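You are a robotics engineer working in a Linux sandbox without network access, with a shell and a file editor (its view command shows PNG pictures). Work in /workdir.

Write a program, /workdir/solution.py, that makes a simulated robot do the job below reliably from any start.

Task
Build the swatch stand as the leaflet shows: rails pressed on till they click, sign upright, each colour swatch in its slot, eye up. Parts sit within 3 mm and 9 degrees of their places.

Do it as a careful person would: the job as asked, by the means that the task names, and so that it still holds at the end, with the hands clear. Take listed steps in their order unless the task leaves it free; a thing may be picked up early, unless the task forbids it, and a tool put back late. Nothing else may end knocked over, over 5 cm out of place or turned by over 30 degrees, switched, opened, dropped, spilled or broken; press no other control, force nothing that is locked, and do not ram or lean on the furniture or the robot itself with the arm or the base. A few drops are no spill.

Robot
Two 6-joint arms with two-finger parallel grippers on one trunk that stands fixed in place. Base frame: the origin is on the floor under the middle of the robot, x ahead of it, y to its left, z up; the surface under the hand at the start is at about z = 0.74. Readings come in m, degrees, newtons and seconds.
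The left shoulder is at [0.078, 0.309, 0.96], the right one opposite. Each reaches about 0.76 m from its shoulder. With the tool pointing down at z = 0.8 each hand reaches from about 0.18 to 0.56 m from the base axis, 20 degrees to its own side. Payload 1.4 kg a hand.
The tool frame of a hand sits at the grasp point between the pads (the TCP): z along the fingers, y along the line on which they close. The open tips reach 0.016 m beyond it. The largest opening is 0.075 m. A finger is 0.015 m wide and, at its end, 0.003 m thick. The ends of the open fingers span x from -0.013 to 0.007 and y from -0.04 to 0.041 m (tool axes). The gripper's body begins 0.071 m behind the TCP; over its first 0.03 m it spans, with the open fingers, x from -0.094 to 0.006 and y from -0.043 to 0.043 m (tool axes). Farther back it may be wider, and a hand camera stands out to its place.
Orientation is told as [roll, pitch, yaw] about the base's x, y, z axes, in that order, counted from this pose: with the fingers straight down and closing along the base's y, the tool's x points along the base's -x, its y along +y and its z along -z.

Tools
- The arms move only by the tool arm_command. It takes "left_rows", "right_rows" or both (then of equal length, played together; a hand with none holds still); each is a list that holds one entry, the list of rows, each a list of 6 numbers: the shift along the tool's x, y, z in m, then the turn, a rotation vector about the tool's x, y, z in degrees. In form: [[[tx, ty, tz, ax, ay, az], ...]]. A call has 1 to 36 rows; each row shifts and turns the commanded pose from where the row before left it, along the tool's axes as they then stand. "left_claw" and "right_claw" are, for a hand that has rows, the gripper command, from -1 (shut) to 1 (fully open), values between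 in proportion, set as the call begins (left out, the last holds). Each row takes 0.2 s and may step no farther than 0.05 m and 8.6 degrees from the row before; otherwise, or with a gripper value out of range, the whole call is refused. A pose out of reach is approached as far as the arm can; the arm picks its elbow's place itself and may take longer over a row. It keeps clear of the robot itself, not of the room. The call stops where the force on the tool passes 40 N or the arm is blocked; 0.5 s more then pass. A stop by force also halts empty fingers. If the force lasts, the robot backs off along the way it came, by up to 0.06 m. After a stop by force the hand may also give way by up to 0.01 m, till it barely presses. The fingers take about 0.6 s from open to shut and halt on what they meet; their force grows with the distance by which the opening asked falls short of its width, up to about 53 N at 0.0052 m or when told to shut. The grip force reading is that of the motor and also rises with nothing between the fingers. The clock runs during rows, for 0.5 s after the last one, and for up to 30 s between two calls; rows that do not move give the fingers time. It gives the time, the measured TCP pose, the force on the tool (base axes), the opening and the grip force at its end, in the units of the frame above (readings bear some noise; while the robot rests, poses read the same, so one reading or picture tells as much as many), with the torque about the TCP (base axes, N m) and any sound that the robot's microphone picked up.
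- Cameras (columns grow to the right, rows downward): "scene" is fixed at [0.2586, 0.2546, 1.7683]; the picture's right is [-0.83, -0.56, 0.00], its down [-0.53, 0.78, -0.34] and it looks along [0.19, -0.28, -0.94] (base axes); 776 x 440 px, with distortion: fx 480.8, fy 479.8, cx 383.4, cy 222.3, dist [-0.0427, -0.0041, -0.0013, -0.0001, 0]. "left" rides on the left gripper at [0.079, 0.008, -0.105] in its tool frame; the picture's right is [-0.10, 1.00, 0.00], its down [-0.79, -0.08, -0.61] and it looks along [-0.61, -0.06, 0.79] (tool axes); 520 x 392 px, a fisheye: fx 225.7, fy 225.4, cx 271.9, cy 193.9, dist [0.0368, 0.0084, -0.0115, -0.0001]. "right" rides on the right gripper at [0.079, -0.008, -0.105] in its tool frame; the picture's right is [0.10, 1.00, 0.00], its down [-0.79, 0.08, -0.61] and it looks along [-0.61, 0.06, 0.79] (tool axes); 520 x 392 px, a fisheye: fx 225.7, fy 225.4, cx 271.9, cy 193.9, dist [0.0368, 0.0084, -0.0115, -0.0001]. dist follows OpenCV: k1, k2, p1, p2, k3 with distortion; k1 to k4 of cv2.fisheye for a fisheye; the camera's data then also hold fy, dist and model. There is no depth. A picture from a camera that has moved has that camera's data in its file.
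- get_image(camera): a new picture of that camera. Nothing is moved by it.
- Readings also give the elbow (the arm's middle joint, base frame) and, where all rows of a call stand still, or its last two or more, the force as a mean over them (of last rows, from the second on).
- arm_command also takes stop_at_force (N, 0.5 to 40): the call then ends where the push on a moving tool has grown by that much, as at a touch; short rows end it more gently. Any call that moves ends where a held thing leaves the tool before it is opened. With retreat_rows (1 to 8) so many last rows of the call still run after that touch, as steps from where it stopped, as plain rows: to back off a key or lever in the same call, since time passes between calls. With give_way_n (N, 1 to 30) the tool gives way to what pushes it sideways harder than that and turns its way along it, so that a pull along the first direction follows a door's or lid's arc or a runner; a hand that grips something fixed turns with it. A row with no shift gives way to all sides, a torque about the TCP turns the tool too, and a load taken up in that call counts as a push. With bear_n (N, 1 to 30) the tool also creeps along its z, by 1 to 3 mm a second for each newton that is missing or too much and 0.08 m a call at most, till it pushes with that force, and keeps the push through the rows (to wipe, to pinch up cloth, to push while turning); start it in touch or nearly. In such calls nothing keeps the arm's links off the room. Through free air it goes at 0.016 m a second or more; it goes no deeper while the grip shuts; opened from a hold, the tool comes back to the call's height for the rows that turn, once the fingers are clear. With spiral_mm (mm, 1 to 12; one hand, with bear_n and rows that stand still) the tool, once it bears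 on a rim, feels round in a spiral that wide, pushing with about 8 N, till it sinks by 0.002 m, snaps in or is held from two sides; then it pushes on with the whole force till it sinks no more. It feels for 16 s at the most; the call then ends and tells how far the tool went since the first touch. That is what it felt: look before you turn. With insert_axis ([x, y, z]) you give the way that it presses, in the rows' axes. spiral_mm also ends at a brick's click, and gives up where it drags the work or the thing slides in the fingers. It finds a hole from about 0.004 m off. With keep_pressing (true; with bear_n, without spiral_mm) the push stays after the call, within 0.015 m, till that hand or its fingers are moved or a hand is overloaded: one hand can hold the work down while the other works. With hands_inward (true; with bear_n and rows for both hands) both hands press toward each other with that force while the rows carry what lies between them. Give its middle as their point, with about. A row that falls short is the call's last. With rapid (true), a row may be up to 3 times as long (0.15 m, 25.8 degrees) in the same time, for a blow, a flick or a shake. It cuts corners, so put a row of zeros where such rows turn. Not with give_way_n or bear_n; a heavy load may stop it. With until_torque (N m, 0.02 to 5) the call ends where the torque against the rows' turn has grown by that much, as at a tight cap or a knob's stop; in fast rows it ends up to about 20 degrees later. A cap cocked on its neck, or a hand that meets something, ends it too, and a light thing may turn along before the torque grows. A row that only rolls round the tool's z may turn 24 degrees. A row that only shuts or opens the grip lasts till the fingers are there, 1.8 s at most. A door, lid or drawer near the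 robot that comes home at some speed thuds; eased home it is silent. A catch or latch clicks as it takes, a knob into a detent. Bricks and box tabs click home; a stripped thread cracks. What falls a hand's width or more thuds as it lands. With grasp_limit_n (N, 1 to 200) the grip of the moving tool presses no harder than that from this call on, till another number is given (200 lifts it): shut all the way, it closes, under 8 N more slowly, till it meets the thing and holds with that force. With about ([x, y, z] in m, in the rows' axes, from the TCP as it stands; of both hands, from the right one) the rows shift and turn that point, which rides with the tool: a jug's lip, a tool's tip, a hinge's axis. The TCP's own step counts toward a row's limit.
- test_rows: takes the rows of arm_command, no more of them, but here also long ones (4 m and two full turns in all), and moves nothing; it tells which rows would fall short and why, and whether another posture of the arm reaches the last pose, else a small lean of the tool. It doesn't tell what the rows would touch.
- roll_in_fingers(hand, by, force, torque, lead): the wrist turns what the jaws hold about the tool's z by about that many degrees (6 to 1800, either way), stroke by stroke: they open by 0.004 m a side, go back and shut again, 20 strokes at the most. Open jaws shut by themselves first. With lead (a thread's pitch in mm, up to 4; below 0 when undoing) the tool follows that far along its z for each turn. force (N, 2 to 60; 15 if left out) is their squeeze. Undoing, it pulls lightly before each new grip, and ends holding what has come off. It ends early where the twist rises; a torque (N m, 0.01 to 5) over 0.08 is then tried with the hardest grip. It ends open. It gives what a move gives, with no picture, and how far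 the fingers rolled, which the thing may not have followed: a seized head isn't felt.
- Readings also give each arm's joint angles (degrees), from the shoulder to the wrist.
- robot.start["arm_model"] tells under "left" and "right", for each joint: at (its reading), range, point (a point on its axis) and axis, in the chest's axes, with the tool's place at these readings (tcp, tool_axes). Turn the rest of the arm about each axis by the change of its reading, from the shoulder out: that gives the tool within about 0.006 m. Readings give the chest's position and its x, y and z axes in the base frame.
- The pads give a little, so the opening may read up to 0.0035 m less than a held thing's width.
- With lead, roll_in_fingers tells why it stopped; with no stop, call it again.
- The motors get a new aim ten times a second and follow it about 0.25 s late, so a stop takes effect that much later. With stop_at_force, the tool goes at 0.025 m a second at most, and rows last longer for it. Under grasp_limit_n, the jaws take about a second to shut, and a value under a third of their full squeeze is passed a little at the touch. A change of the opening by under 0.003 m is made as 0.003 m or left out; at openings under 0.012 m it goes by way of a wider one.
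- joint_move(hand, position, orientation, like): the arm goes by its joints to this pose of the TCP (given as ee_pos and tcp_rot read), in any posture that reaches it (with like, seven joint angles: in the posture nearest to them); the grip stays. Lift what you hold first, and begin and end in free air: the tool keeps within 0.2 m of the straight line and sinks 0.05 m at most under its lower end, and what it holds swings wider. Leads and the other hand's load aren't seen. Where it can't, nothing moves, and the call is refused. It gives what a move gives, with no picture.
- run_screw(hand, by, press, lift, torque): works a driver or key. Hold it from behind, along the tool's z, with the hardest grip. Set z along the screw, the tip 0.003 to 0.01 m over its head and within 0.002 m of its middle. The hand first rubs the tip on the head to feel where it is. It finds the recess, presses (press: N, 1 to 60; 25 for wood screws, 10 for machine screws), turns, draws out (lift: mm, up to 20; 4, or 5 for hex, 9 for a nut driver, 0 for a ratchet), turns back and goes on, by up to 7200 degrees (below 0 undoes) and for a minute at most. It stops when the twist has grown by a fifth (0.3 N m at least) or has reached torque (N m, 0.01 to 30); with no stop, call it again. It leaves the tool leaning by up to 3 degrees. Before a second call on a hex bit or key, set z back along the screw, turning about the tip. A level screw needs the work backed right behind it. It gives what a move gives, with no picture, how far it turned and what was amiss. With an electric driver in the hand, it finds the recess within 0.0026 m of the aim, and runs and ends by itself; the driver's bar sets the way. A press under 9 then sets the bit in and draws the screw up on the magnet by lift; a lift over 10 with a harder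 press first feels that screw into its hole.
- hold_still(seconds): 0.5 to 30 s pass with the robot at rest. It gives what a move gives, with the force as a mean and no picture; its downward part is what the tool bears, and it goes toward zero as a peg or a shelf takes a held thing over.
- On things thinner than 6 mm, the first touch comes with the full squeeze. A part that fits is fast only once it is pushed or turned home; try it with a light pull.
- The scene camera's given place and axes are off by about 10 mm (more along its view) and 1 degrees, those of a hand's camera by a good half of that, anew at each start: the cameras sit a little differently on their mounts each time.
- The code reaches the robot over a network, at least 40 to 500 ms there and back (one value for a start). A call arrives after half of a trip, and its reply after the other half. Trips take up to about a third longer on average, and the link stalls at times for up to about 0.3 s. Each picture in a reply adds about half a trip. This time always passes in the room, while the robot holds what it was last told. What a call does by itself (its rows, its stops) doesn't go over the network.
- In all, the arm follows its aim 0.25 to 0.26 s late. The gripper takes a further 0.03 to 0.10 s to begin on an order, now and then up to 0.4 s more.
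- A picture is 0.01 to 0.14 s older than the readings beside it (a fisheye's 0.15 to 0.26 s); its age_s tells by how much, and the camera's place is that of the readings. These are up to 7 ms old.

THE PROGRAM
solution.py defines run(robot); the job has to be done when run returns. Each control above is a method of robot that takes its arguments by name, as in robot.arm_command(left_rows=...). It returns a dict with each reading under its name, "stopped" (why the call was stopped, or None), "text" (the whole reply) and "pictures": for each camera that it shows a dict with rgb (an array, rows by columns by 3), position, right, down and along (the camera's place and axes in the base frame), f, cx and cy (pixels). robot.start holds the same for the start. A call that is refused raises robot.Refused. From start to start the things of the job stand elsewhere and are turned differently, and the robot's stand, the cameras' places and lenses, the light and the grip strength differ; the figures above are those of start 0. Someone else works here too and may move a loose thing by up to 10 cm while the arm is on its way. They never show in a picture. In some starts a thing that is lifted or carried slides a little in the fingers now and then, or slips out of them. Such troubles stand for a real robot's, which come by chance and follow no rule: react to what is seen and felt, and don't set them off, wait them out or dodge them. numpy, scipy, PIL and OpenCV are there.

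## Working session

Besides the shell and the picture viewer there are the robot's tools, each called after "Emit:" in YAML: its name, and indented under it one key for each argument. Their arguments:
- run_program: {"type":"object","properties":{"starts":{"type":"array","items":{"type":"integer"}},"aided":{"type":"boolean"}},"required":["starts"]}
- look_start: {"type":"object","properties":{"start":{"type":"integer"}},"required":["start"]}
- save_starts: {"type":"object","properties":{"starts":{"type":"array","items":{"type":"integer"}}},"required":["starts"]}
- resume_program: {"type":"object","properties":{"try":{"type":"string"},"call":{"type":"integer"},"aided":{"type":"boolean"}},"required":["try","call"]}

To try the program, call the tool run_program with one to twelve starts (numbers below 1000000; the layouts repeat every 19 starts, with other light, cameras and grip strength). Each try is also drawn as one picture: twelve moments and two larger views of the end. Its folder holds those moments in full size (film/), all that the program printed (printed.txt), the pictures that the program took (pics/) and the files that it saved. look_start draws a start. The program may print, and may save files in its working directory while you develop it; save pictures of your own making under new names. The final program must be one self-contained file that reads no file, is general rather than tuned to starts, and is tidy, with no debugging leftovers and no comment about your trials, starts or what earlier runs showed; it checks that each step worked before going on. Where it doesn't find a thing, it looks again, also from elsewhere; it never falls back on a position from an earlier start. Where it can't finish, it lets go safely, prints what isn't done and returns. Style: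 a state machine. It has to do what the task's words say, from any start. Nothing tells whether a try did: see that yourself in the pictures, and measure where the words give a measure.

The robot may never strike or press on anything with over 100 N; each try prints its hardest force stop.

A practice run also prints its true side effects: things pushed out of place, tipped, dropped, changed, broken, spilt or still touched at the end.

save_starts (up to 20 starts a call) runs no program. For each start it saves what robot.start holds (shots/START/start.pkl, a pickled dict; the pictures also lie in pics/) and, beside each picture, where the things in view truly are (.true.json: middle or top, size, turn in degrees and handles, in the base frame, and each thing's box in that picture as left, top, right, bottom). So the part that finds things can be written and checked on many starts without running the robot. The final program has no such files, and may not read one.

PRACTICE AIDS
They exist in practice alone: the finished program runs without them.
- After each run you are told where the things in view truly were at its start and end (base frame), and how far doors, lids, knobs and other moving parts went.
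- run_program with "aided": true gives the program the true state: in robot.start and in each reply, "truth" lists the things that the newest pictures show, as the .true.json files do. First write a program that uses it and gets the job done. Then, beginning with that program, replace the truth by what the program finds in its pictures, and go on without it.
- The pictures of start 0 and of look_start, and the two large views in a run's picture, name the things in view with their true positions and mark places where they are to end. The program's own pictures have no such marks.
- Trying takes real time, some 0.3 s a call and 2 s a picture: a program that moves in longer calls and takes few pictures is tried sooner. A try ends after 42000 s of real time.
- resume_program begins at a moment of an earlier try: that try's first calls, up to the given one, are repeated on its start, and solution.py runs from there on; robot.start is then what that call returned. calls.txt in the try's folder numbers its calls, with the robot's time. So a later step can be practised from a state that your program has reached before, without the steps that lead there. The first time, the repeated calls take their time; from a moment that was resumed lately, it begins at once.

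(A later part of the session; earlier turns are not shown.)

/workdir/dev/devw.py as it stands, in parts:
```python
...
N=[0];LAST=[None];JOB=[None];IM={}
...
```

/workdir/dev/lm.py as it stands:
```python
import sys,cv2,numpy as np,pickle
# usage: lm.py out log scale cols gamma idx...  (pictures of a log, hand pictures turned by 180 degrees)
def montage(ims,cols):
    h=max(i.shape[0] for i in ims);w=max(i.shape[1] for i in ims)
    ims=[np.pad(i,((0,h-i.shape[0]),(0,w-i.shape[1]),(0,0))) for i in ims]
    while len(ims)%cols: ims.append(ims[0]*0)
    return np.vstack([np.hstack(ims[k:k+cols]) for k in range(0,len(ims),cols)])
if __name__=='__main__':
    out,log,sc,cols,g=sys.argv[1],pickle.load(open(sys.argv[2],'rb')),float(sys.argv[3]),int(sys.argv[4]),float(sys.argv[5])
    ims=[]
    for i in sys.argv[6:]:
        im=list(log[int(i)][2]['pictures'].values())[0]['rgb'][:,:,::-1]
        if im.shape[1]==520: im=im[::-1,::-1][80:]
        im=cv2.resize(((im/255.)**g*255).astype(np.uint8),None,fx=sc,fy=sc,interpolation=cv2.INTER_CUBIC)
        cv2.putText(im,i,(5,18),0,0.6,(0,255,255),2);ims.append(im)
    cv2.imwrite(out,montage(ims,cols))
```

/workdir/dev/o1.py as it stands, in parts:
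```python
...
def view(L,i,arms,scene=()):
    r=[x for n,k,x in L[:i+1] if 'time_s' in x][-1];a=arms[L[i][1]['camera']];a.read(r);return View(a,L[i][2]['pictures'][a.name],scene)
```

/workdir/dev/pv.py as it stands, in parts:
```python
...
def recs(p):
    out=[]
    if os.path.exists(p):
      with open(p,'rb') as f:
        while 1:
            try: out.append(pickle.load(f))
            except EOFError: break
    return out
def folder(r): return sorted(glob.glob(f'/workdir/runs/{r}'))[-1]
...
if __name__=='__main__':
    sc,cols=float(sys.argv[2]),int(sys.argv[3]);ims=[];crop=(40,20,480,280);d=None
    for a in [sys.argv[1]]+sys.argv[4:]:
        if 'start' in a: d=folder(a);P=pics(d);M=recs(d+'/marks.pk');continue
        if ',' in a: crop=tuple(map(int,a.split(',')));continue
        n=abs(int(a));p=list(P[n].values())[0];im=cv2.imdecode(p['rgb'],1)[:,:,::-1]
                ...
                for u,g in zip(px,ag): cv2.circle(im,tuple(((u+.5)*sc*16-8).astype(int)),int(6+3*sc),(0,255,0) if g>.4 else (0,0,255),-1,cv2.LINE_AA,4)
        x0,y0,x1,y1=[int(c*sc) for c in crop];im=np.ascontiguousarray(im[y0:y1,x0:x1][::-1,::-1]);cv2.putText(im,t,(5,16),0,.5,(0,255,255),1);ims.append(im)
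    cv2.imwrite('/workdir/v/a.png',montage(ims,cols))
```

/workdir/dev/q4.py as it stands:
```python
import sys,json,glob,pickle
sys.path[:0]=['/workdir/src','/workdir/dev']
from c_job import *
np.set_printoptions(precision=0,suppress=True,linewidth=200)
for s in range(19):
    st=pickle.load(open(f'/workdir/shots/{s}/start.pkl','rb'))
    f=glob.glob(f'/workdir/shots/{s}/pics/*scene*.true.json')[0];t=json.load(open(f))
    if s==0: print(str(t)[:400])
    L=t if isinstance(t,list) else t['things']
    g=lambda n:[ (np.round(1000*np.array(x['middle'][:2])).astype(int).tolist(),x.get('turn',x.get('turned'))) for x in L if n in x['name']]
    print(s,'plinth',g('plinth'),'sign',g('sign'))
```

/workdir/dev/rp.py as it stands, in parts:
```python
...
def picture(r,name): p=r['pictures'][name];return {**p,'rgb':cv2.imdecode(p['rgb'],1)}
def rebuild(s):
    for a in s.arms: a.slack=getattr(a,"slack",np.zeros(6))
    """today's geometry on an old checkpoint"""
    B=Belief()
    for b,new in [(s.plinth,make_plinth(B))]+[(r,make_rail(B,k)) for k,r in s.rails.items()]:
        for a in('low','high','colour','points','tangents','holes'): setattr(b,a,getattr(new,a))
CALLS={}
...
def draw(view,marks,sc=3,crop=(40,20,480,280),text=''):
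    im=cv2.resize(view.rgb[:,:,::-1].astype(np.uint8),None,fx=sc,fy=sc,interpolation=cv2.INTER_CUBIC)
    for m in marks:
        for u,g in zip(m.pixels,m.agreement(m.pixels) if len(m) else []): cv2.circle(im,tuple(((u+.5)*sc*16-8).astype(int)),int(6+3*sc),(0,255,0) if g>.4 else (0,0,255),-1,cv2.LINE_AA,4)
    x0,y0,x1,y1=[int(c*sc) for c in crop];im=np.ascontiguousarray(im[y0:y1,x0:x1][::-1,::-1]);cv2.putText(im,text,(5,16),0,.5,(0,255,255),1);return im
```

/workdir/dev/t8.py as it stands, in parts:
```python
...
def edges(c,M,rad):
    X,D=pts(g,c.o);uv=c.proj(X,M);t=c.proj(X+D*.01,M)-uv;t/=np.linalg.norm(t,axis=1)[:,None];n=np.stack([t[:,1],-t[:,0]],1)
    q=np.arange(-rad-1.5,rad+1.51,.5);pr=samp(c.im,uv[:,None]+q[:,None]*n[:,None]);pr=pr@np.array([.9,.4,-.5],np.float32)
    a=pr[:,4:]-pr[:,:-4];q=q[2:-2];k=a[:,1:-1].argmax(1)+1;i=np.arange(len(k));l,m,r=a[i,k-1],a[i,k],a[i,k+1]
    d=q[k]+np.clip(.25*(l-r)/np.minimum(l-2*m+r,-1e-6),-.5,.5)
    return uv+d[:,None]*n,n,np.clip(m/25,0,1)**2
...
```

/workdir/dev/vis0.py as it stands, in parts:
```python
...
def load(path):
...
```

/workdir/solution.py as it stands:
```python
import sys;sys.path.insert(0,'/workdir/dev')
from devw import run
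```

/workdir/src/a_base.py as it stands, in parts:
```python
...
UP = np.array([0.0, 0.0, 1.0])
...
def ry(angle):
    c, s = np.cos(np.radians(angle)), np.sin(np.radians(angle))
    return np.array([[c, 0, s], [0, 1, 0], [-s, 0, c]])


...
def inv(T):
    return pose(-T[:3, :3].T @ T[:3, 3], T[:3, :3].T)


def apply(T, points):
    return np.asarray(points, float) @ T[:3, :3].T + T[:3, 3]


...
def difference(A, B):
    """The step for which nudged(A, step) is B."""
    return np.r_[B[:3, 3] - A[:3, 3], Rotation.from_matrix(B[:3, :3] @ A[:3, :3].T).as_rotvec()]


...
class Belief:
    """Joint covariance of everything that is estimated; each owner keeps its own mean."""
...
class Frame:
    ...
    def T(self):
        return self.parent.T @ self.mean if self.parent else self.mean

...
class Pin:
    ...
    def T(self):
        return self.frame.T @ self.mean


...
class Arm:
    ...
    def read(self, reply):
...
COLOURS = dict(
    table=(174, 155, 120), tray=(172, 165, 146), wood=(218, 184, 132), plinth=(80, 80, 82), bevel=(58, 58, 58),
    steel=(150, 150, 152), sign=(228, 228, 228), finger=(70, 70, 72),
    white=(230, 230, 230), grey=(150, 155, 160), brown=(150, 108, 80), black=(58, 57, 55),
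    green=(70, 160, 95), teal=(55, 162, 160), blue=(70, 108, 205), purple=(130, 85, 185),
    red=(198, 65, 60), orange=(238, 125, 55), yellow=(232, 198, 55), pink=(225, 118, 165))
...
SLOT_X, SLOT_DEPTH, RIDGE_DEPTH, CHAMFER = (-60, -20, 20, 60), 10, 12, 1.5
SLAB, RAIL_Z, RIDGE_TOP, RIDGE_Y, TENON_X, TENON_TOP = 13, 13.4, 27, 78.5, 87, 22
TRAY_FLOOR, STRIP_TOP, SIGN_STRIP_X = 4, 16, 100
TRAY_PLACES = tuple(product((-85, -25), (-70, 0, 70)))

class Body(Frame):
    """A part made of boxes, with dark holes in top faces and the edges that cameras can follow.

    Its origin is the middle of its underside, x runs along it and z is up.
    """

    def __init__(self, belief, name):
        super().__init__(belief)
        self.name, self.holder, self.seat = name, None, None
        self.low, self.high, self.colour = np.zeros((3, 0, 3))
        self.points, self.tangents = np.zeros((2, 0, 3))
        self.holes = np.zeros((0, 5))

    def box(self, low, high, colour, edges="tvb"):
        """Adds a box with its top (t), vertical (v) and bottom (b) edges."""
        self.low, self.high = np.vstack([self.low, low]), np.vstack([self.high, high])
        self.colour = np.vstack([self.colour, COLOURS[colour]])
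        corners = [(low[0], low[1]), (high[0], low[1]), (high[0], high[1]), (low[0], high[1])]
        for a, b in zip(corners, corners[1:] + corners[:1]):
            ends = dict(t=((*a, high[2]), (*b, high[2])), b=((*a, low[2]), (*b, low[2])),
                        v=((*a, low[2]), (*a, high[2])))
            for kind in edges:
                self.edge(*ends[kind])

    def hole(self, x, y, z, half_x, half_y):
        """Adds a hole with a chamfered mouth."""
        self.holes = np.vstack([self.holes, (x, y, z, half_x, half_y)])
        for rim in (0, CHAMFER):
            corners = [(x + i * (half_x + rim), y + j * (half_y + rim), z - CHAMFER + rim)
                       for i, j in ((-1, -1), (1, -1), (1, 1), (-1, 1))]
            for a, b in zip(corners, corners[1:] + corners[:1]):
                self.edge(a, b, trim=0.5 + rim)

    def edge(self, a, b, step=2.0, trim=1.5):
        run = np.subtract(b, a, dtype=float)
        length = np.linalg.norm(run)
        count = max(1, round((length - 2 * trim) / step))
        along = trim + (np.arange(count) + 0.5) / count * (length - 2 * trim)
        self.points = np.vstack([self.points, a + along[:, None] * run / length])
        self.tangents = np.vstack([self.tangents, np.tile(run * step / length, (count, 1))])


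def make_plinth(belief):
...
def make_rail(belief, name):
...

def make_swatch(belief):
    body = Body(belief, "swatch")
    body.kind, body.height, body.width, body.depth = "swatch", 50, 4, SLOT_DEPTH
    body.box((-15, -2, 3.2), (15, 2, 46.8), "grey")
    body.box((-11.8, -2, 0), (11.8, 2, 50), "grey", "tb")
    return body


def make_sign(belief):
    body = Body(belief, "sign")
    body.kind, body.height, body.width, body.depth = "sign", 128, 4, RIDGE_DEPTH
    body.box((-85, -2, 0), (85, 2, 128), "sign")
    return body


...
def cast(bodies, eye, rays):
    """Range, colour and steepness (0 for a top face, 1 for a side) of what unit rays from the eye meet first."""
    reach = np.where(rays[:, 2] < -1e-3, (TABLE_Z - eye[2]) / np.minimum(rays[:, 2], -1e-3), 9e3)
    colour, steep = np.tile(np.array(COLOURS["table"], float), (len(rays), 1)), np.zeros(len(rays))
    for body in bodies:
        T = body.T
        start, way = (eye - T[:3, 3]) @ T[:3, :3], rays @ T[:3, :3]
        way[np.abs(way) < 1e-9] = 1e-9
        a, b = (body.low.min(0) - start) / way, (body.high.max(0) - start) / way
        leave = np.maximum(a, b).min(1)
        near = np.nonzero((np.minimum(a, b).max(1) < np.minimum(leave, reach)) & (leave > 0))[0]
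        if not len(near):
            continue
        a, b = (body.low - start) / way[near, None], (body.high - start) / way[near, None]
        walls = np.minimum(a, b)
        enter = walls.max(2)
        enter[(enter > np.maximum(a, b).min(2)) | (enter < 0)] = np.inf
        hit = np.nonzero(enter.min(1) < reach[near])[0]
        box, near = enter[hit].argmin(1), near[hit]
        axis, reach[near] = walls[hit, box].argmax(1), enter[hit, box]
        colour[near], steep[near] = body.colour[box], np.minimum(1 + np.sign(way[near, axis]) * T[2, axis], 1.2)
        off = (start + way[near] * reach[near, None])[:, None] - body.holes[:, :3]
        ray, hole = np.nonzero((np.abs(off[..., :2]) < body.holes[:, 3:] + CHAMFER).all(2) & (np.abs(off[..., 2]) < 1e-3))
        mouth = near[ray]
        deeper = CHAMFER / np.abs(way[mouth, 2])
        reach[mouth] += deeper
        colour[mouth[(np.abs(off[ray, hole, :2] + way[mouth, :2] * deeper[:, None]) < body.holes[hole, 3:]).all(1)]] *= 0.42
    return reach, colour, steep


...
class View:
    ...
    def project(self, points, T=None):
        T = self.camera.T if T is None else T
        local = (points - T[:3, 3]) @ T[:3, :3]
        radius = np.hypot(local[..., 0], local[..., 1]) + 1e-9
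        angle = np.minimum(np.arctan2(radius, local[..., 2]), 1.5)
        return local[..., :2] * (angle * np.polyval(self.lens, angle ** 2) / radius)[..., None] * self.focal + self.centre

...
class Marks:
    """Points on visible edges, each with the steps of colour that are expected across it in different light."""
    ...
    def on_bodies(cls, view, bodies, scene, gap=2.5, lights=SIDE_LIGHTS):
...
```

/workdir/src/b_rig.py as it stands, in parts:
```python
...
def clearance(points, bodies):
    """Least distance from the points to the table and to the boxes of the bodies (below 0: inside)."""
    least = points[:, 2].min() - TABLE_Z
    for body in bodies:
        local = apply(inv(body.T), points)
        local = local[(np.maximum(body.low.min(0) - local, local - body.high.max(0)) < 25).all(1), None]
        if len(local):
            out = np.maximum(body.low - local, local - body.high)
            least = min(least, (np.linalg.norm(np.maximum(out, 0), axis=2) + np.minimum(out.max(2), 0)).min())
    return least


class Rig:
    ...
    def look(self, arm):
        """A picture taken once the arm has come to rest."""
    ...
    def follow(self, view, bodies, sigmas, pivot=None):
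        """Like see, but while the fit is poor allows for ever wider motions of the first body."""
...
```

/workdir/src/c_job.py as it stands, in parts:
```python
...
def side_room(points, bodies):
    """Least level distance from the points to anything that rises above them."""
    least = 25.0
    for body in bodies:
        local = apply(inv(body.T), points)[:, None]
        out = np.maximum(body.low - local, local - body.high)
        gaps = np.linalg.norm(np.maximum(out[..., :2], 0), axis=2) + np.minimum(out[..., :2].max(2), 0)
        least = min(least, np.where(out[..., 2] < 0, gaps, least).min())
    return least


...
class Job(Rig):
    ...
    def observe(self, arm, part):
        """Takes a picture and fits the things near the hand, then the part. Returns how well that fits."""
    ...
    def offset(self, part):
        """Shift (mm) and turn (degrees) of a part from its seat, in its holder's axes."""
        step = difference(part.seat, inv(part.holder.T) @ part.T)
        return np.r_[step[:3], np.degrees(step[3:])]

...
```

View /workdir/v/b.png

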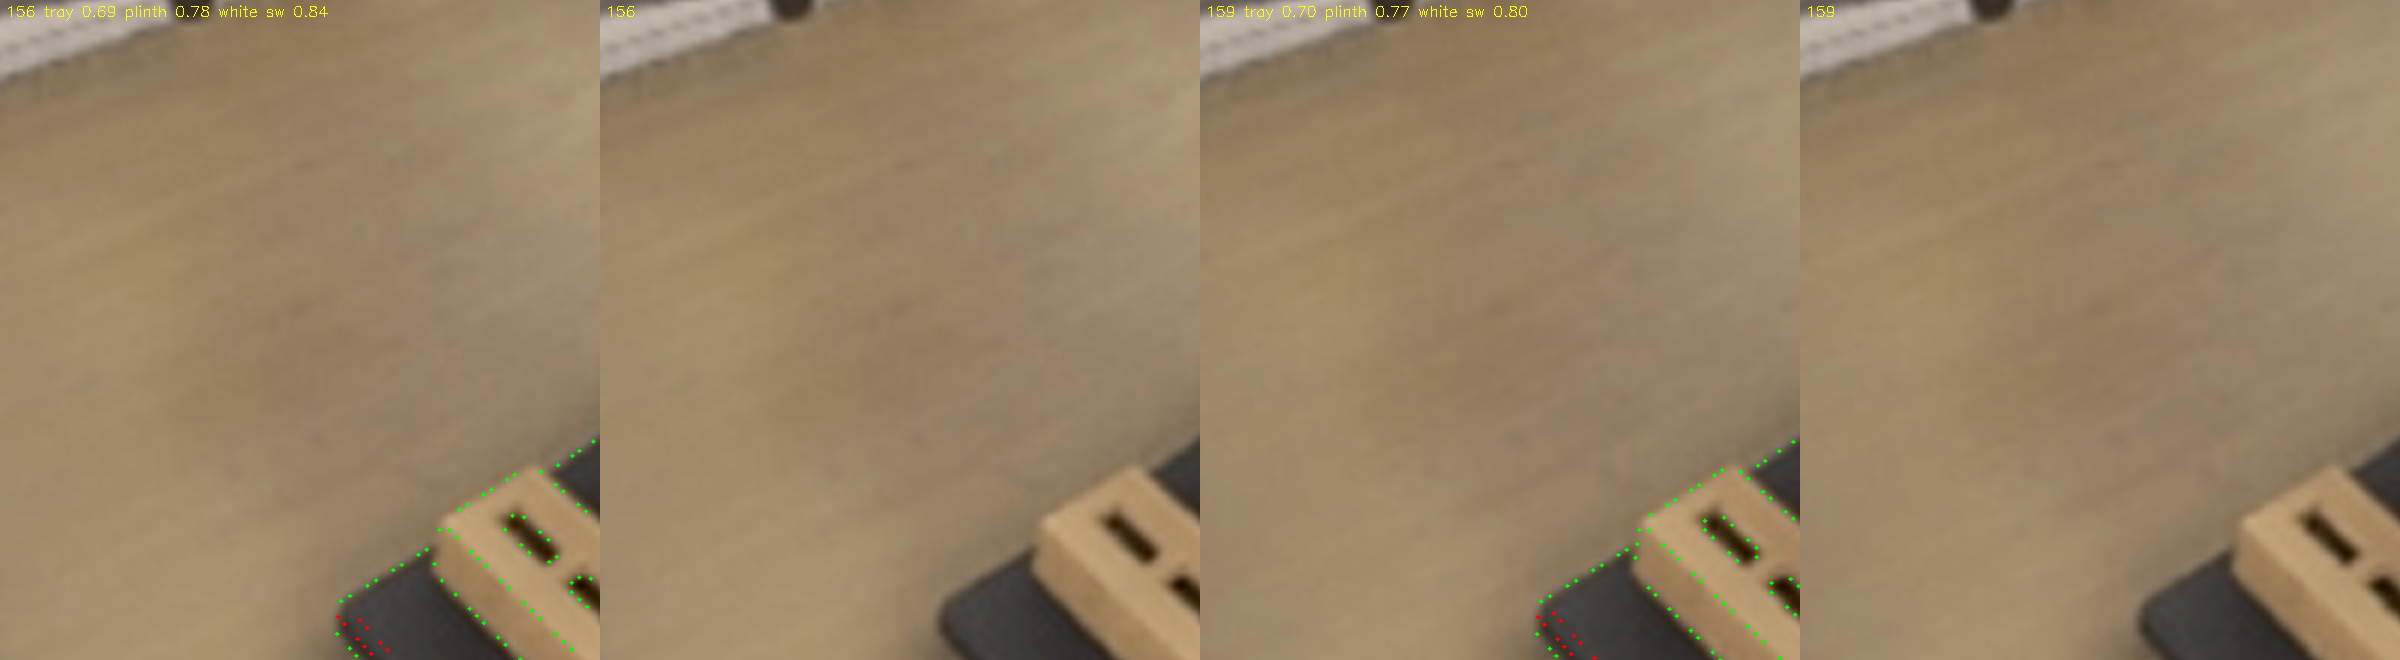

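```bash
cd /workdir; python3 - <<'E'
s=open('dev/pv.py').read()
s=s.replace("        if ',' in a: crop=","        if a[0]=='c': auto=int(a[1:]);continue\n        if ',' in a: auto=0;crop=")
s=s.replace("d=None\n","d=None;auto=0\n")
s=s.replace("        x0,y0,x1,y1=","        if auto:\n            c=np.clip([m[3] for m in M if m[0]==n and len(m[3])][-1].mean(0).astype(int),auto,(520-auto,392-auto));crop=(*(c-auto),*(c+auto))\n        x0,y0,x1,y1=")
s=s.replace("    sc,cols=","    os.system('rm -f /workdir/v/a.png');sc,cols=")
open('dev/pv.py','w').write(s)
E
python3 dev/pv.py 019_start17 5 4 c45 156 -156 159 -159 019_start0 359 -359 362 -362; sed -i "s/'middle'/'centre'/; s/x.get('turn',x.get('turned'))/x['yaw']/; /if s==0/d" dev/q4.py; python3 dev/q4.py
```

```text
0 plinth [([468, 13], -165.0)] sign [([620, -305], -90.0)]
1 plinth [([467, 39], -179.0)] sign [([621, -255], -91.0)]
2 plinth [([478, 52], -177.0)] sign [([620, -255], -90.0)]
3 plinth [([523, 69], 37.0)] sign [([620, -255], -90.0)]
4 plinth [([569, 92], 69.0)] sign [([670, -205], -90.0)]
5 plinth [([537, 28], 101.0)] sign [([620, -255], -90.0)]
6 plinth [([466, 36], -174.0)] sign [([627, -267], -93.0)]
7 plinth [([542, 29], -104.0)] sign [([670, -255], -90.0)]
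8 plinth [([547, 51], -179.0)] sign [([670, -255], -90.0)]
9 plinth [([545, -62], -175.0)] sign [([670, -355], -90.0)]
10 plinth [([488, 60], 24.0)] sign [([620, -255], -90.0)]
11 plinth [([470, 87], 171.0)] sign [([620, -255], -90.0)]
12 plinth [([521, -56], -30.0)] sign [([670, -355], -90.0)]
13 plinth [([501, 82], 151.0)] sign [([625, -217], -93.0)]
14 plinth [([487, -71], -14.0)] sign [([620, -355], -90.0)]
15 plinth [([496, 7], 39.0)] sign [([620, -305], -90.0)]
16 plinth [([562, 46], -132.0)] sign [([670, -255], -90.0)]
17 plinth [([454, 6], -80.0)] sign [([620, -305], -90.0)]
18 plinth [([496, -18], -104.0)] sign [([620, -305], -90.0)]
```

View /workdir/v/a.png

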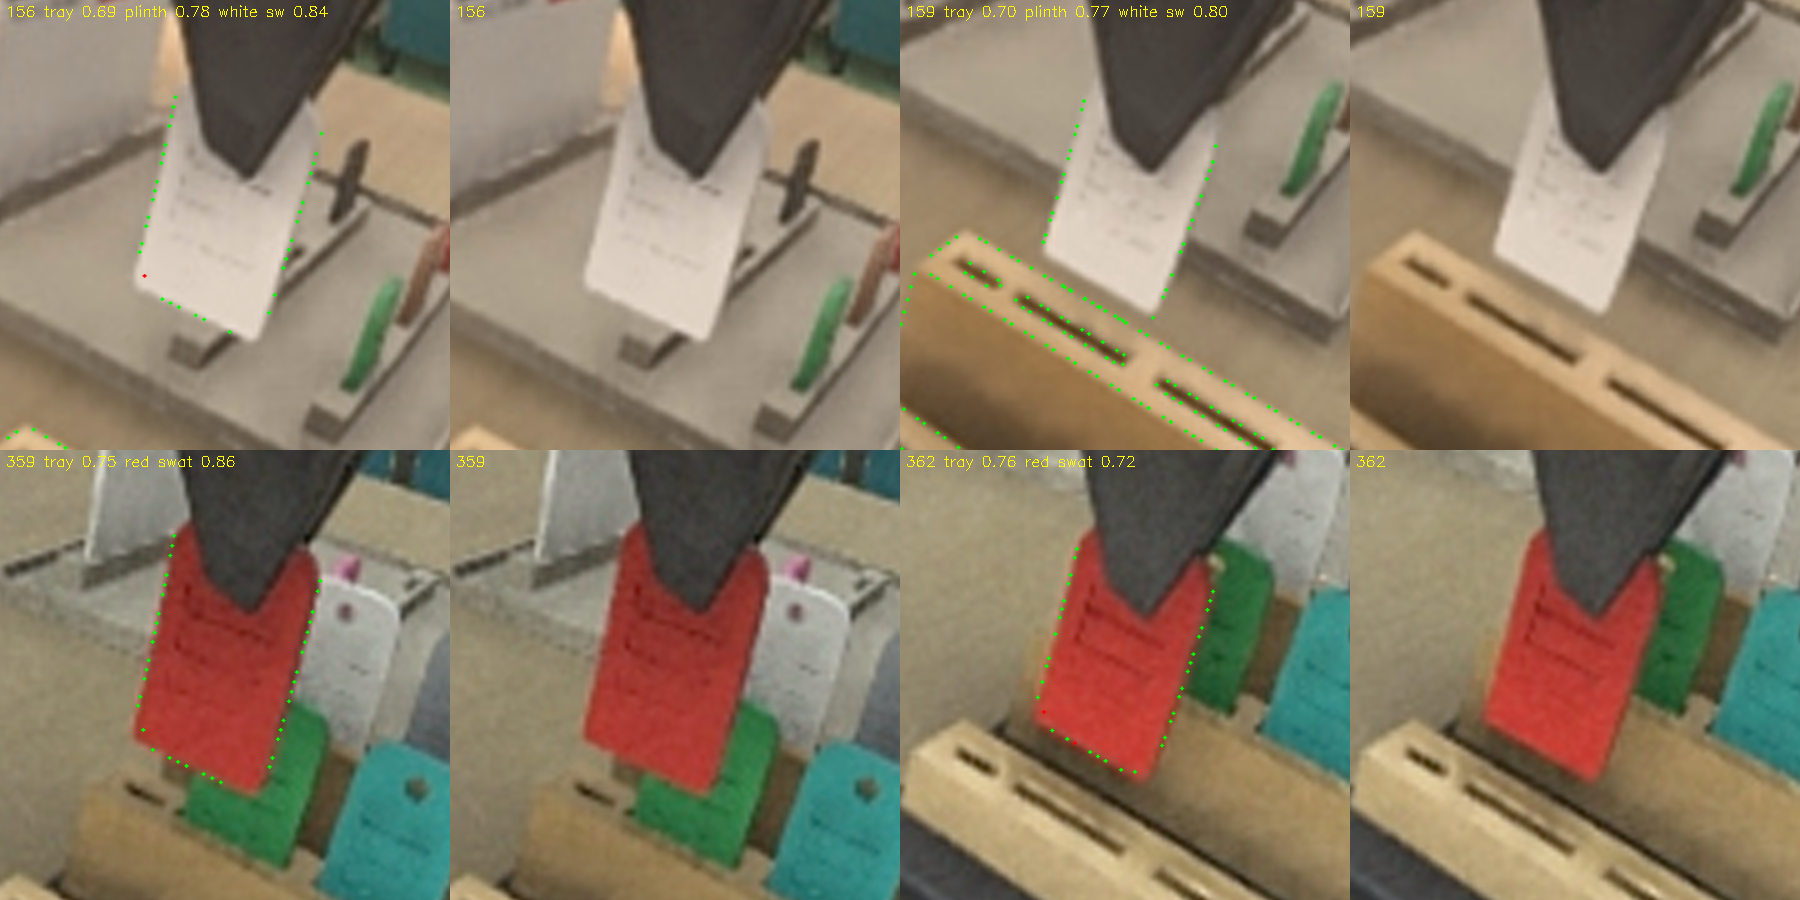

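```bash
cd /workdir; cat dev/rp.py; cat dev/q3.py | head -40; sed -n 1,200p dev/fake.py
```

```text
"""replay helpers"""
from pv import *
sys.path.insert(0,'/workdir/src');from c_job import *
import devw;sys.modules['wrap']=devw
np.set_printoptions(precision=2,suppress=True,linewidth=200)
def ck(d,n=None):
    fs=sorted(glob.glob(d+'/ck_*'));fs=[f for f in fs if n is None or int(os.path.basename(f).split('_')[1])<=n];f=fs[-1]
    return pickle.load(open(f,'rb'))[0],int(os.path.basename(f).split('_')[1])
def picture(r,name): p=r['pictures'][name];return {**p,'rgb':cv2.imdecode(p['rgb'],1)}
def rebuild(s):
    for a in s.arms: a.slack=getattr(a,"slack",np.zeros(6))
    """today's geometry on an old checkpoint"""
    B=Belief()
    for b,new in [(s.plinth,make_plinth(B))]+[(r,make_rail(B,k)) for k,r in s.rails.items()]:
        for a in('low','high','colour','points','tangents','holes'): setattr(b,a,getattr(new,a))
CALLS={}
def case(run,n):
    """job state just before picture n (earlier pictures since the checkpoint are skipped), and the view"""
    d=folder(run);s,n0=ck(d,n-1);rebuild(s)
    if d not in CALLS: CALLS[d]={k:(nm,kw,r) for k,nm,kw,r in recs(d+'/calls.pk')}
    for k in range(n0+1,n):
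        nm,kw,r=CALLS[d][k]
        if nm!='get_image':
            for a in s.arms:a.read(r)
    nm,kw,r=CALLS[d][n];arm=[a for a in s.arms if a.name==kw['camera']][0]
    return s,arm,View(arm,picture(r,arm.name),s.scene)
def draw(view,marks,sc=3,crop=(40,20,480,280),text=''):
    im=cv2.resize(view.rgb[:,:,::-1].astype(np.uint8),None,fx=sc,fy=sc,interpolation=cv2.INTER_CUBIC)
    for m in marks:
        for u,g in zip(m.pixels,m.agreement(m.pixels) if len(m) else []): cv2.circle(im,tuple(((u+.5)*sc*16-8).astype(int)),int(6+3*sc),(0,255,0) if g>.4 else (0,0,255),-1,cv2.LINE_AA,4)
    x0,y0,x1,y1=[int(c*sc) for c in crop];im=np.ascontiguousarray(im[y0:y1,x0:x1][::-1,::-1]);cv2.putText(im,text,(5,16),0,.5,(0,255,255),1);return im
import sys,glob,re
for d in sorted(glob.glob(f'/workdir/runs/{sys.argv[1]}_start*')):
    L=open(d+'/say.txt').read().split('\n');print(d[-8:])
    print('  ',' '.join(''.join(w[:3]+' ' for w in re.findall(r"'(\w+) swatch",l))+'|' for l in L if "swatch'," in l),[re.findall(r'[-\d.]+\)',l) for l in L if '# sign' in l])
    print('   see',[(l.split()[3]) for l in L if l.startswith('   see') and ('tray' in l or 'plinth' in l)])
    for k in('low','middle','high'):
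        H=[l.split(None,4)[4] for l in L if 'hunt' in l and k+' rail' in l];H.sort(reverse=True);print('  ',k,H[0] if H else '', [h.split()[0] for h in H[1:3]])
    print('  ',[l for l in L if l.startswith('end') or 'Error' in l or 'Trouble' in l])
"""kinematic stand-in for smoke tests: fake.py layout [max_calls]"""
import sys,os,pickle,json,glob,runpy,shutil;sys.path[:0]=['/workdir/src','/workdir/dev']
os.environ['OMP_NUM_THREADS']=os.environ['OPENBLAS_NUM_THREADS']='1'
from b_rig import *
CS={1:'grey blue purple yellow teal orange'.split(),-1:'red brown green black white pink'.split()}
def truth(s):
    seen={};sw=set()
    for f in sorted(glob.glob(f'/workdir/shots/{s}/pics/*.true.json')):
        d=json.load(open(f));d=d if isinstance(d,list) else d.get('things',d)
        for t in d:
            if t['name']=='colour swatch': sw.add((*t['centre'],t['yaw']))
            else: seen[t['name']]=t
    return seen,np.array(sorted(sw))
class Fake:
    class Refused(Exception): pass
    def __init__(s,n,limit):
        st=pickle.load(open(f'/workdir/shots/{n}/start.pkl','rb'));s.start=s.r=st;s.B=B=Belief();s.arms={h:Arm(h,B,st) for h in('left','right')};s.n=0;s.limit=limit
        seen,sw=truth(n);s.bodies=[];z=np.zeros(6)
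        def add(b,T,par=None): b.put(par,T,z);s.bodies.append(b);return b
        t=seen['swatch stand plinth'];s.pl=add(make_plinth(B),pose((*np.array(t['centre'][:2])*1000,740),rz(t['yaw'])))
        for g in(1,-1):
            w=sw[sw[:,1]*g>0];R=rz(w[0,3]+90);tr=add(make_tray(B),pose(np.r_[w[:,:2].mean(0)*1000,740]+R@(55,0,0),R))
            for c,(x,y) in zip(CS[g],TRAY_PLACES): b=add(make_swatch(B),tr.T@pose((x,y,4),rz(-90)));b.colour[:]=COLOURS[c]
            if g<0: add(make_sign(B),tr.T@pose((100,0,4),rz(-90)));tr.box((92,-100,4),(108,100,17),'tray')
            else: add(make_rail(B,'high'),tr.T@(pose((95,0,4),rz(-90)) if n!=1 else pose((55,-16,15),rz(85)@rx(90))))
        for k in('low','middle'):
            t=seen[k+' rail'];b=make_rail(B,k);T=pose((*np.array(t['centre'][:2])*1000,744),rz(t['yaw']))
            add(b,T if t['tilt']<20 else T@pose((0,b.height/2,11),rx(90)))
        for a in s.arms.values(): a.mean=np.zeros(18);a.cmd=a.reading;a.op=75
    def reply(s,stopped=None,text=''):
        r=dict(s.r,stopped=stopped,text=text,time_s=s.n*1.);r.pop('pictures',None)
        for h,a in s.arms.items():
            r[h+'_ee_pos']=a.cmd[:3,3]/1000;r[h+'_tcp_rot']=Rotation.from_matrix(a.cmd[:3,:3]@TOOL_DOWN).as_euler('xyz',degrees=True);r[h+'_opening']=a.op/1000;a.read(r)
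        s.r=r;s.n+=1
        if s.n>s.limit: raise RuntimeError('call limit')
        return r
    def hold_still(s,seconds): return s.reply()
    def floor(s,b):
        """lowest height at which a held body may have its origin"""
        p=apply(inv(s.pl.T),b.T[:3,3])
        if abs(p[0])>105 or abs(p[1])>92: return 743.9 if b.T[0,3]>400 else 740
        if 'rail' in b.name: return 753.4
        if b.name=='sign': return 755
        if b.name=='swatch': k=min(RAIL_Y,key=lambda k:abs(RAIL_Y[k]-p[1]));return 753.4+RAIL_HEIGHT[k]-10
        return 0
    def arm_command(s,**kw):
        text=''
        for h,a in s.arms.items():
            if h+'_rows' not in kw: continue
            rows=kw[h+'_rows'][0];assert 0<len(rows)<=36
            if h+'_claw' in kw:
                op=37.5*(kw[h+'_claw']+1)
                if a.held and op>a.op+1:
                    b=a.held;a.held=None
                    if b.parent is a: b.put(None,shifted(b.T,UP*(s.floor(b)-b.T[2,3])*(b is not s.pl)),np.zeros(6))
                    if b is s.pl: b.mean=pose((*b.T[:2,3],740),rz(yaw_of(b.T)))
                if not a.held:
                    tip=apply(a.T,(2,0,13.5))
                    for b in s.bodies:
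                        p=apply(inv(b.T),tip);ins=((p>b.low-1)&(p<b.high+1)).all(1)
                        if b.name!='tray' and ins.any():
                            w=(b.high-b.low)[ins][-1][np.abs(b.T[:3,:3].T@a.T[:3,1]).argmax()]
                            if op<w<=a.op+1:
                                a.held=b;a.op=w;L=inv(a.T)@b.T
                                if b is not s.pl:
                                    k=np.abs(L[1,:3]).argmax();v=L[:3,k]*np.sign(L[1,k]);c=apply(L,(b.low.min(0)+b.high.max(0))/2)
                                    L=pose((0,0,0),Rotation.align_vectors([(0,1,0)],[v])[0].as_matrix())@shifted(L,-c);L=shifted(L,c*(1,0,1))
                                b.put(a,L,np.zeros(6));break
                    if not a.held: a.op=op
            deep=0
            for r in rows:
                assert np.linalg.norm(r[:3])<=.05 and np.linalg.norm(r[3:])<=8.6,r
                a.cmd=a.cmd@pose(np.array(r[:3])*1000,Rotation.from_rotvec(r[3:],degrees=True).as_matrix())
                assert a.inverse(a.cmd)[1]>-.5 and frame_room(a.cmd)>-5,('reach',a.cmd,a.inverse(a.cmd))
                deep|=a.cmd[2,3]<756 and a.cmd[0,3]<400
            s.reply();s.n-=1
            if a.held:
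                if 'rail' in a.held.name and deep: text='heard: snap'
        return s.reply(None,text)
    def get_image(s,camera):
        a=s.arms[camera];p=dict(s.start['pictures'][camera]);v=View(a,p,[]);px=np.mgrid[0:520,0:260].reshape(2,-1).T.astype(float);R=v.rays(px);eye=a.camera.T[:3,3]
        d,*c=cast(s.bodies,eye,R);c=shaded(*c);im=np.zeros((392,520,3),np.uint8);im[:260]=np.clip(c,0,255).reshape(520,260,3).transpose(1,0,2)
        for side in(-1,1):
            for o in(np.vstack([FINGER_OUTER,FINGER_ROOT[:3],FINGER_TIP]),np.vstack([FINGER_ROOT[2:0:-1],FINGER_ROOT[3:],FINGER_INNER])):
                o=np.linspace(o,np.roll(o,-1,0),5,axis=1).reshape(-1,3);cv2.fillPoly(im,[(v.project(v.finger(o,side),a.camera.mean)*16).astype(np.int32)],(70,70,72),cv2.LINE_8,4)
        T=a.reading@a.mount;p.update(position=T[:3,3]/1000,right=T[:3,0],down=T[:3,1],along=T[:3,2]);p['rgb']=cv2.GaussianBlur(im,(0,0),.8);s.n+=1
        return dict(stopped=None,text='',pictures={camera:p})
if __name__=='__main__':
    d=f'/workdir/runs/fake_start{sys.argv[1]}';shutil.rmtree(d,ignore_errors=True);os.makedirs(d);os.chdir(d)
    f=Fake(int(sys.argv[1]),int(sys.argv[2]) if len(sys.argv)>2 else 3000);runpy.run_path('/workdir/solution.py')['run'](f);print('calls',f.n)
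```

```bash
cd /workdir; cp -r src /workdir/v/src_019; python3 - <<'E'
s=open('src/a_base.py').read()
old=s[s.index('class Body(Frame):'):s.index('    def hole(self')]
new='''class Body(Frame):
    """A part made of convex pieces, with dark holes in top faces and the edges that cameras can follow.

    Its origin is the middle of its underside, x runs along it and z is up. Each piece lies between
    a low and a high bound along each of the normals, the first three of which are x, y and z.
    """

    def __init__(self, belief, name, slants=()):
        super().__init__(belief)
        self.name, self.holder, self.seat = name, None, None
        self.normals = np.array([*np.eye(3), *slants])
        self.low, self.high = np.zeros((2, 0, len(self.normals)))
        self.colour, self.points, self.tangents = np.zeros((3, 0, 3))
        self.holes = np.zeros((0, 5))

    def piece(self, corners, colour):
        bounds = np.array(corners) @ self.normals.T
        self.low, self.high = np.vstack([self.low, bounds.min(0)]), np.vstack([self.high, bounds.max(0)])
        self.colour = np.vstack([self.colour, COLOURS[colour]])

    def box(self, low, high, colour, edges="tvb"):
        """Adds a box with its top (t), vertical (v) and bottom (b) edges."""
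        self.piece([low, high], colour)
        corners = [(low[0], low[1]), (high[0], low[1]), (high[0], high[1]), (low[0], high[1])]
        for a, b in zip(corners, corners[1:] + corners[:1]):
            ends = dict(t=((*a, high[2]), (*b, high[2])), b=((*a, low[2]), (*b, low[2])),
                        v=((*a, low[2]), (*a, high[2])))
            for kind in edges:
                self.edge(*ends[kind])

    def outside(self, points):
        """How far each point lies outside each piece's box along x, y and z (below 0: between its faces)."""
        local = apply(inv(self.T), points)[:, None]
        return np.maximum(self.low[:, :3] - local, local - self.high[:, :3])

'''
s=s.replace(old,new)
old=s[s.index('def make_swatch'):s.index('def make_sign')]
new='''def make_swatch(belief):
    body = Body(belief, "swatch", [ry(angle) @ UP for angle in (-60, -30, 30, 60)])
    body.kind, body.height, body.width, body.depth = "swatch", 50, 4, SLOT_DEPTH
    half = [(15, 0)] + [(15 - CORNER, 50 - CORNER) + CORNER / ry(15)[0, 0] * ry(angle)[::2, 2] for angle in (75, 45, 15)]
    outline = half + [(-x, z) for x, z in half[::-1]]
    body.piece([(x, y, z) for x, z in outline for y in (-2, 2)], "grey")
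    for (a, b), y in product(zip(outline, outline[1:] + outline[:1]), (-2, 2)):
        body.edge((a[0], y, a[1]), (b[0], y, b[1]), trim=0.06 * np.hypot(a[0] - b[0], a[1] - b[1]))
    return body


'''
s=s.replace(old,new)
s=s.replace("TRAY_FLOOR, STRIP_TOP, SIGN_STRIP_X = 4, 16, 100","CORNER = 8\nTRAY_FLOOR, STRIP_TOP, SIGN_STRIP_X = 4, 16, 100")
old=s[s.index('        T = body.T\n        start, way'):s.index('        off = (start + way')]
new='''        T = body.T
        normals = T[:3, :3] @ body.normals.T
        start, way = (eye - T[:3, 3]) @ normals, rays @ normals
        way[np.abs(way) < 1e-9] = 1e-9
        a, b = (body.low.min(0) - start) / way, (body.high.max(0) - start) / way
        leave = np.maximum(a, b).min(1)
        near = np.nonzero((np.minimum(a, b).max(1) < np.minimum(leave, reach)) & (leave > 0))[0]
        if not len(near):
            continue
        a, b = (body.low - start) / way[near, None], (body.high - start) / way[near, None]
        walls = np.minimum(a, b)
        enter = walls.max(2)
        enter[(enter > np.maximum(a, b).min(2)) | (enter < 0)] = np.inf
        hit = np.nonzero(enter.min(1) < reach[near])[0]
        piece, near = enter[hit].argmin(1), near[hit]
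        face, reach[near] = walls[hit, piece].argmax(1), enter[hit, piece]
        colour[near], steep[near] = body.colour[piece], np.minimum(1 + np.sign(way[near, face]) * normals[2, face], 1.2)
        start, way = start[:3], way[:, :3]
'''
s=s.replace(old,new)
open('src/a_base.py','w').write(s)
s=open('src/b_rig.py').read()
old=s[s.index("        local = apply(inv(body.T), points)\n        local = local["):s.index("            least = min(least, (np.linalg.norm")]
new='''        local = apply(inv(body.T), points)
        near = (np.maximum(body.low.min(0)[:3] - local, local - body.high.max(0)[:3]) < 25).all(1)
        if near.any():
            out = body.outside(points[near])
'''
s=s.replace(old,new)
open('src/b_rig.py','w').write(s)
s=open('src/c_job.py').read()
s=s.replace("""        local = apply(inv(body.T), points)[:, None]
        out = np.maximum(body.low - local, local - body.high)
""","""        out = body.outside(points)
""")
open('src/c_job.py','w').write(s)
s=open('dev/rp.py').read()
old=s[s.index('def rebuild'):s.index('CALLS={}')]
new='''def rebuild(s):
    """today's geometry on an old checkpoint"""
    B=Belief()
    for b in s.scene+s.unseen+[s.plinth,s.sign]: b.normals=getattr(b,'normals',np.eye(3))
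    for b,new in [(s.plinth,make_plinth(B))]+[(r,make_rail(B,k)) for k,r in s.rails.items()]+[(w,make_swatch(B)) for w in s.swatches]:
        if new.name=='swatch': new.colour[:]=b.colour[0]
        for a in('normals','low','high','colour','points','tangents','holes'): setattr(b,a,getattr(new,a))
def calls(d):
    if d not in CALLS: CALLS[d]={k:(nm,kw,r) for k,nm,kw,r in recs(d+'/calls.pk')}
    return CALLS[d]
def states(run,name):
    d=folder(run);fs=sorted(glob.glob(d+'/ck_*'),key=os.path.getmtime);N=[int(os.path.basename(f).split('_')[1]) for f in fs]+[10**6]
    return [(f,N[i],N[i+1]) for i,f in enumerate(fs) if f.endswith(name+'.pk')]
class Rep:
    def get_image(s,camera): return {'pictures':{camera:picture(s.r,camera)}}
def replay(f,n0,n1):
    """job, and (n, arm) for each picture of the state; job.look(arm) then gives that picture"""
    s=pickle.load(open(f,'rb'))[0];rebuild(s);s.__class__=Job;s.robot=Rep();C=calls(os.path.dirname(f));s.play=lambda *a,**k:True
    def gen():
        for k in range(n0+1,min(n1,max(C))+1):
            nm,kw,r=C[k]
            if nm!='get_image':
                for a in s.arms:a.read(r)
            elif not(k+2 in C and C[k+2][1]==kw and all(not any(x) for x in list(C[k+1][1].values())[0][0])):
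                s.robot.r=r;yield k,[a for a in s.arms if a.name==kw['camera']][0]
    return s,gen()
def around(view,body,half=45,sc=5,text='',scene=None):
    c=np.clip(view.project(apply(body.T,(0,0,body.height/2))).astype(int),half,(520-half,392-half))
    return draw(view,[Marks.on_bodies(view,[body],scene or [body])],sc,(*(c-half),*(c+half)),text)
def quiet():
    for m in(devw.a_base,devw.b_rig,devw.c_job): m.fit=devw._fit;m.hunt=devw._hunt
'''
s=s.replace(old,new)
open('dev/rp.py','w').write(s)
E
cat > dev/w1.py <<'E'
from rp import *
quiet();ims=[]
for run in sys.argv[2:]:
  for f,n0,n1 in states(run,sys.argv[1]):
    s,g=replay(f,n0,n1);part=s.todo[0]
    if part.kind!='swatch': continue
    line=f'{run[4:]} {n0} {part.name[:5]:6}{s.arm.name[0]}'
    for n,arm in g:
        A=part.mean;v0=[];lk=s.look
        s.look=lambda a:(v0.append(Job.look(s,a)),v0[-1])[1]
        q=s.observe(arm,part);del s.look
        if sys.argv[1]=='check': line+=f' {q:.2f} {s.offset(part).round(1)}'
        elif arm is not s.arm: d=difference(A,part.mean);R=s.arm.T[:3,:3];line+=f' | {q:.2f} {(R@d[:3]).round(1)} {np.degrees(d[4]):.1f}'
        if arm is not s.arm or sys.argv[1]=='check': ims.append(around(v0[0],part,38,2.6,f'{n} {q:.2f}',s.scene))
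    print(line)
cv2.imwrite('/workdir/v/a.png',montage(ims[:60],10))
E
cd dev; OMP_NUM_THREADS=1 python3 w1.py carry 019_start17 019_start0 019_start4
```

```text
start17 153 white r | 0.85 [ 0.  -0.  -0.6] 0.5 | 0.75 [ 0.4 -0.  -1.3] -0.1
start17 182 white l | 0.77 [-0.9  0.   0.4] 2.9 | 0.83 [-0.3  0.  -0.1] 1.3
start17 207 grey  l | 0.84 [-0.2  0.   0.2] -0.2 | 0.73 [ 0.2  0.2 -1. ] -0.0
start17 232 brown r | 0.74 [ 0.1 -0.  -0.2] 0.2 | 0.79 [-0.   0.   0.2] -0.1
start17 260 black r | 0.88 [ 0.2 -0.  -0.2] -0.1 | 0.88 [ 0.1 -0.  -0.2] 0.0
start17 291 black l | 0.86 [-0.5  0.   0.4] -0.0 | 0.83 [ 0.2  0.1 -0.2] -0.1
start17 319 green r | 0.88 [-0.4 -0.  -0.3] -0.0 | 0.73 [ 0.1 -0.  -0.3] -0.3
start17 345 teal  l | 0.83 [ 0.4  0.  -0.4] -0.3 | 0.80 [ 0.2  0.  -0.2] -0.1
start17 373 blue  l | 0.81 [ 0.2  0.  -0.5] 0.1 | 0.80 [ 0.2  0.  -0.1] -0.1
start17 403 purpl l | 0.85 [ 0.5  0.  -0.5] -0.1 | 0.84 [ 0.3  0.  -0.1] -0.2
start17 430 red s r | 0.88 [-0.4 -0.  -1.2] -0.2 | 0.70 [-0.1 -0.  -0. ] -0.3
start17 458 orang l | 0.87 [ 0.4  0.  -0.2] -0.2 | 0.83 [ 0.2  0.  -0.1] -0.2
start17 485 orang l | 0.84 [-0.5 -0.   3.4] -1.4 | 0.83 [0.2 0.  0. ] -0.2
start0 136 white r | 0.83 [ 0.  -0.  -0.7] 0.2 | 0.70 [ 0.1 -0.  -0.2] -0.0
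start0 162 grey  l | 0.79 [ 0.6  0.  -2.2] -0.3 | 0.83 [0.6 0.1 2.4] 0.4
start0 188 brown r | 0.74 [-0.2  0.  -0.3] 0.3 | 0.57 [ 0.3  0.1 -2.2] -0.5
start0 216 black r | 0.90 [ 0.4 -0.  -0.2] -0.1 | 0.90 [ 0.1 -0.  -0.2] -0.1
start0 243 green r | 0.87 [-0.2 -0.   0.1] -0.2 | 0.71 [ 0.1 -0.  -0.2] -0.1
start0 272 teal  l | 0.90 [ 0.6  0.  -1. ] -0.3 | 0.81 [ 0.2  0.  -0.1] -0.1
start0 298 blue  l | 0.85 [ 0.9  0.  -0.5] -0.3 | 0.70 [ 0.3  0.  -0.5] 0.0
start0 325 purpl l | 0.82 [ 1.1  0.  -0.5] -0.3 | 0.76 [ 0.2  0.  -0.2] 0.1
start0 355 red s r | 0.89 [-0.2 -0.  -0.6] -0.0 | 0.69 [-0.1 -0.  -0.1] 0.0
start0 383 red s l | 0.83 [0.7 0.  0.2] -0.3 | 0.80 [ 0.2 -0.  -0.3] -0.1
start0 412 red s l | 0.80 [ 0.2 -0.   2.9] -0.5 | 0.82 [ 0.1  0.  -0.1] -0.1
start0 440 red s l | 0.88 [-0.2  0.   2.8] -0.3 | 0.78 [ 0.   0.  -0.2] 0.3
start0 467 orang l | 0.87 [ 0.6  0.  -1. ] -0.2 | 0.86 [ 0.4 -0.  -0.2] -0.4
start4 215 white r | 0.73 [ 1.2 -0.  -1.3] -0.1 | 0.77 [ 0.3  0.  -0.5] 0.3
start4 243 grey  l | 0.83 [-0.7 -0.  -1. ] -0.4 | 0.83 [-0.2  0.   0. ] -0.0
start4 274 brown r | 0.87 [ 1.  -0.  -1.3] 0.5 | 0.83 [ 0.1 -0.  -0.1] -0.0
start4 304 black r | 0.89 [ 0.2 -0.  -0.7] 0.0 | 0.88 [ 0.  -0.  -0.4] 0.1
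start4 333 green r | 0.86 [ 0.5 -0.  -1.3] 0.1 | 0.72 [ 0.   0.  -0.5] -0.0
start4 362 teal  l | 0.91 [-0.  -0.  -1.4] -0.3 | 0.77 [ 0.1  0.  -0.2] -0.0
start4 391 blue  l | 0.91 [ 0.3 -0.  -0.3] -0.2 | 0.85 [ 0.2 -0.  -0.2] 0.0
start4 417 purpl l | 0.89 [ 0.5  0.  -0.1] 0.1 | 0.84 [ 0.2  0.  -0.1] -0.2
start4 450 red s r | 0.86 [ 0.4 -0.1 -1.3] -0.4 | 0.73 [ 0.4  0.  -0.7] 0.0
start4 480 red s l | 0.48 [-6.2  0.2  7.8] 20.7 | 0.48 [-1.   0.   0.4] 3.1
start4 500 red s l | 0.50 [ 0.2 -0.  -0.1] -0.1 | 0.47 [-0.  0.  0.] -0.1
start4 522 red s l | 0.49 [ 0.2 -0.  -0.3] -0.3 | 0.48 [ 0.1 -0.  -0. ] -0.3
```

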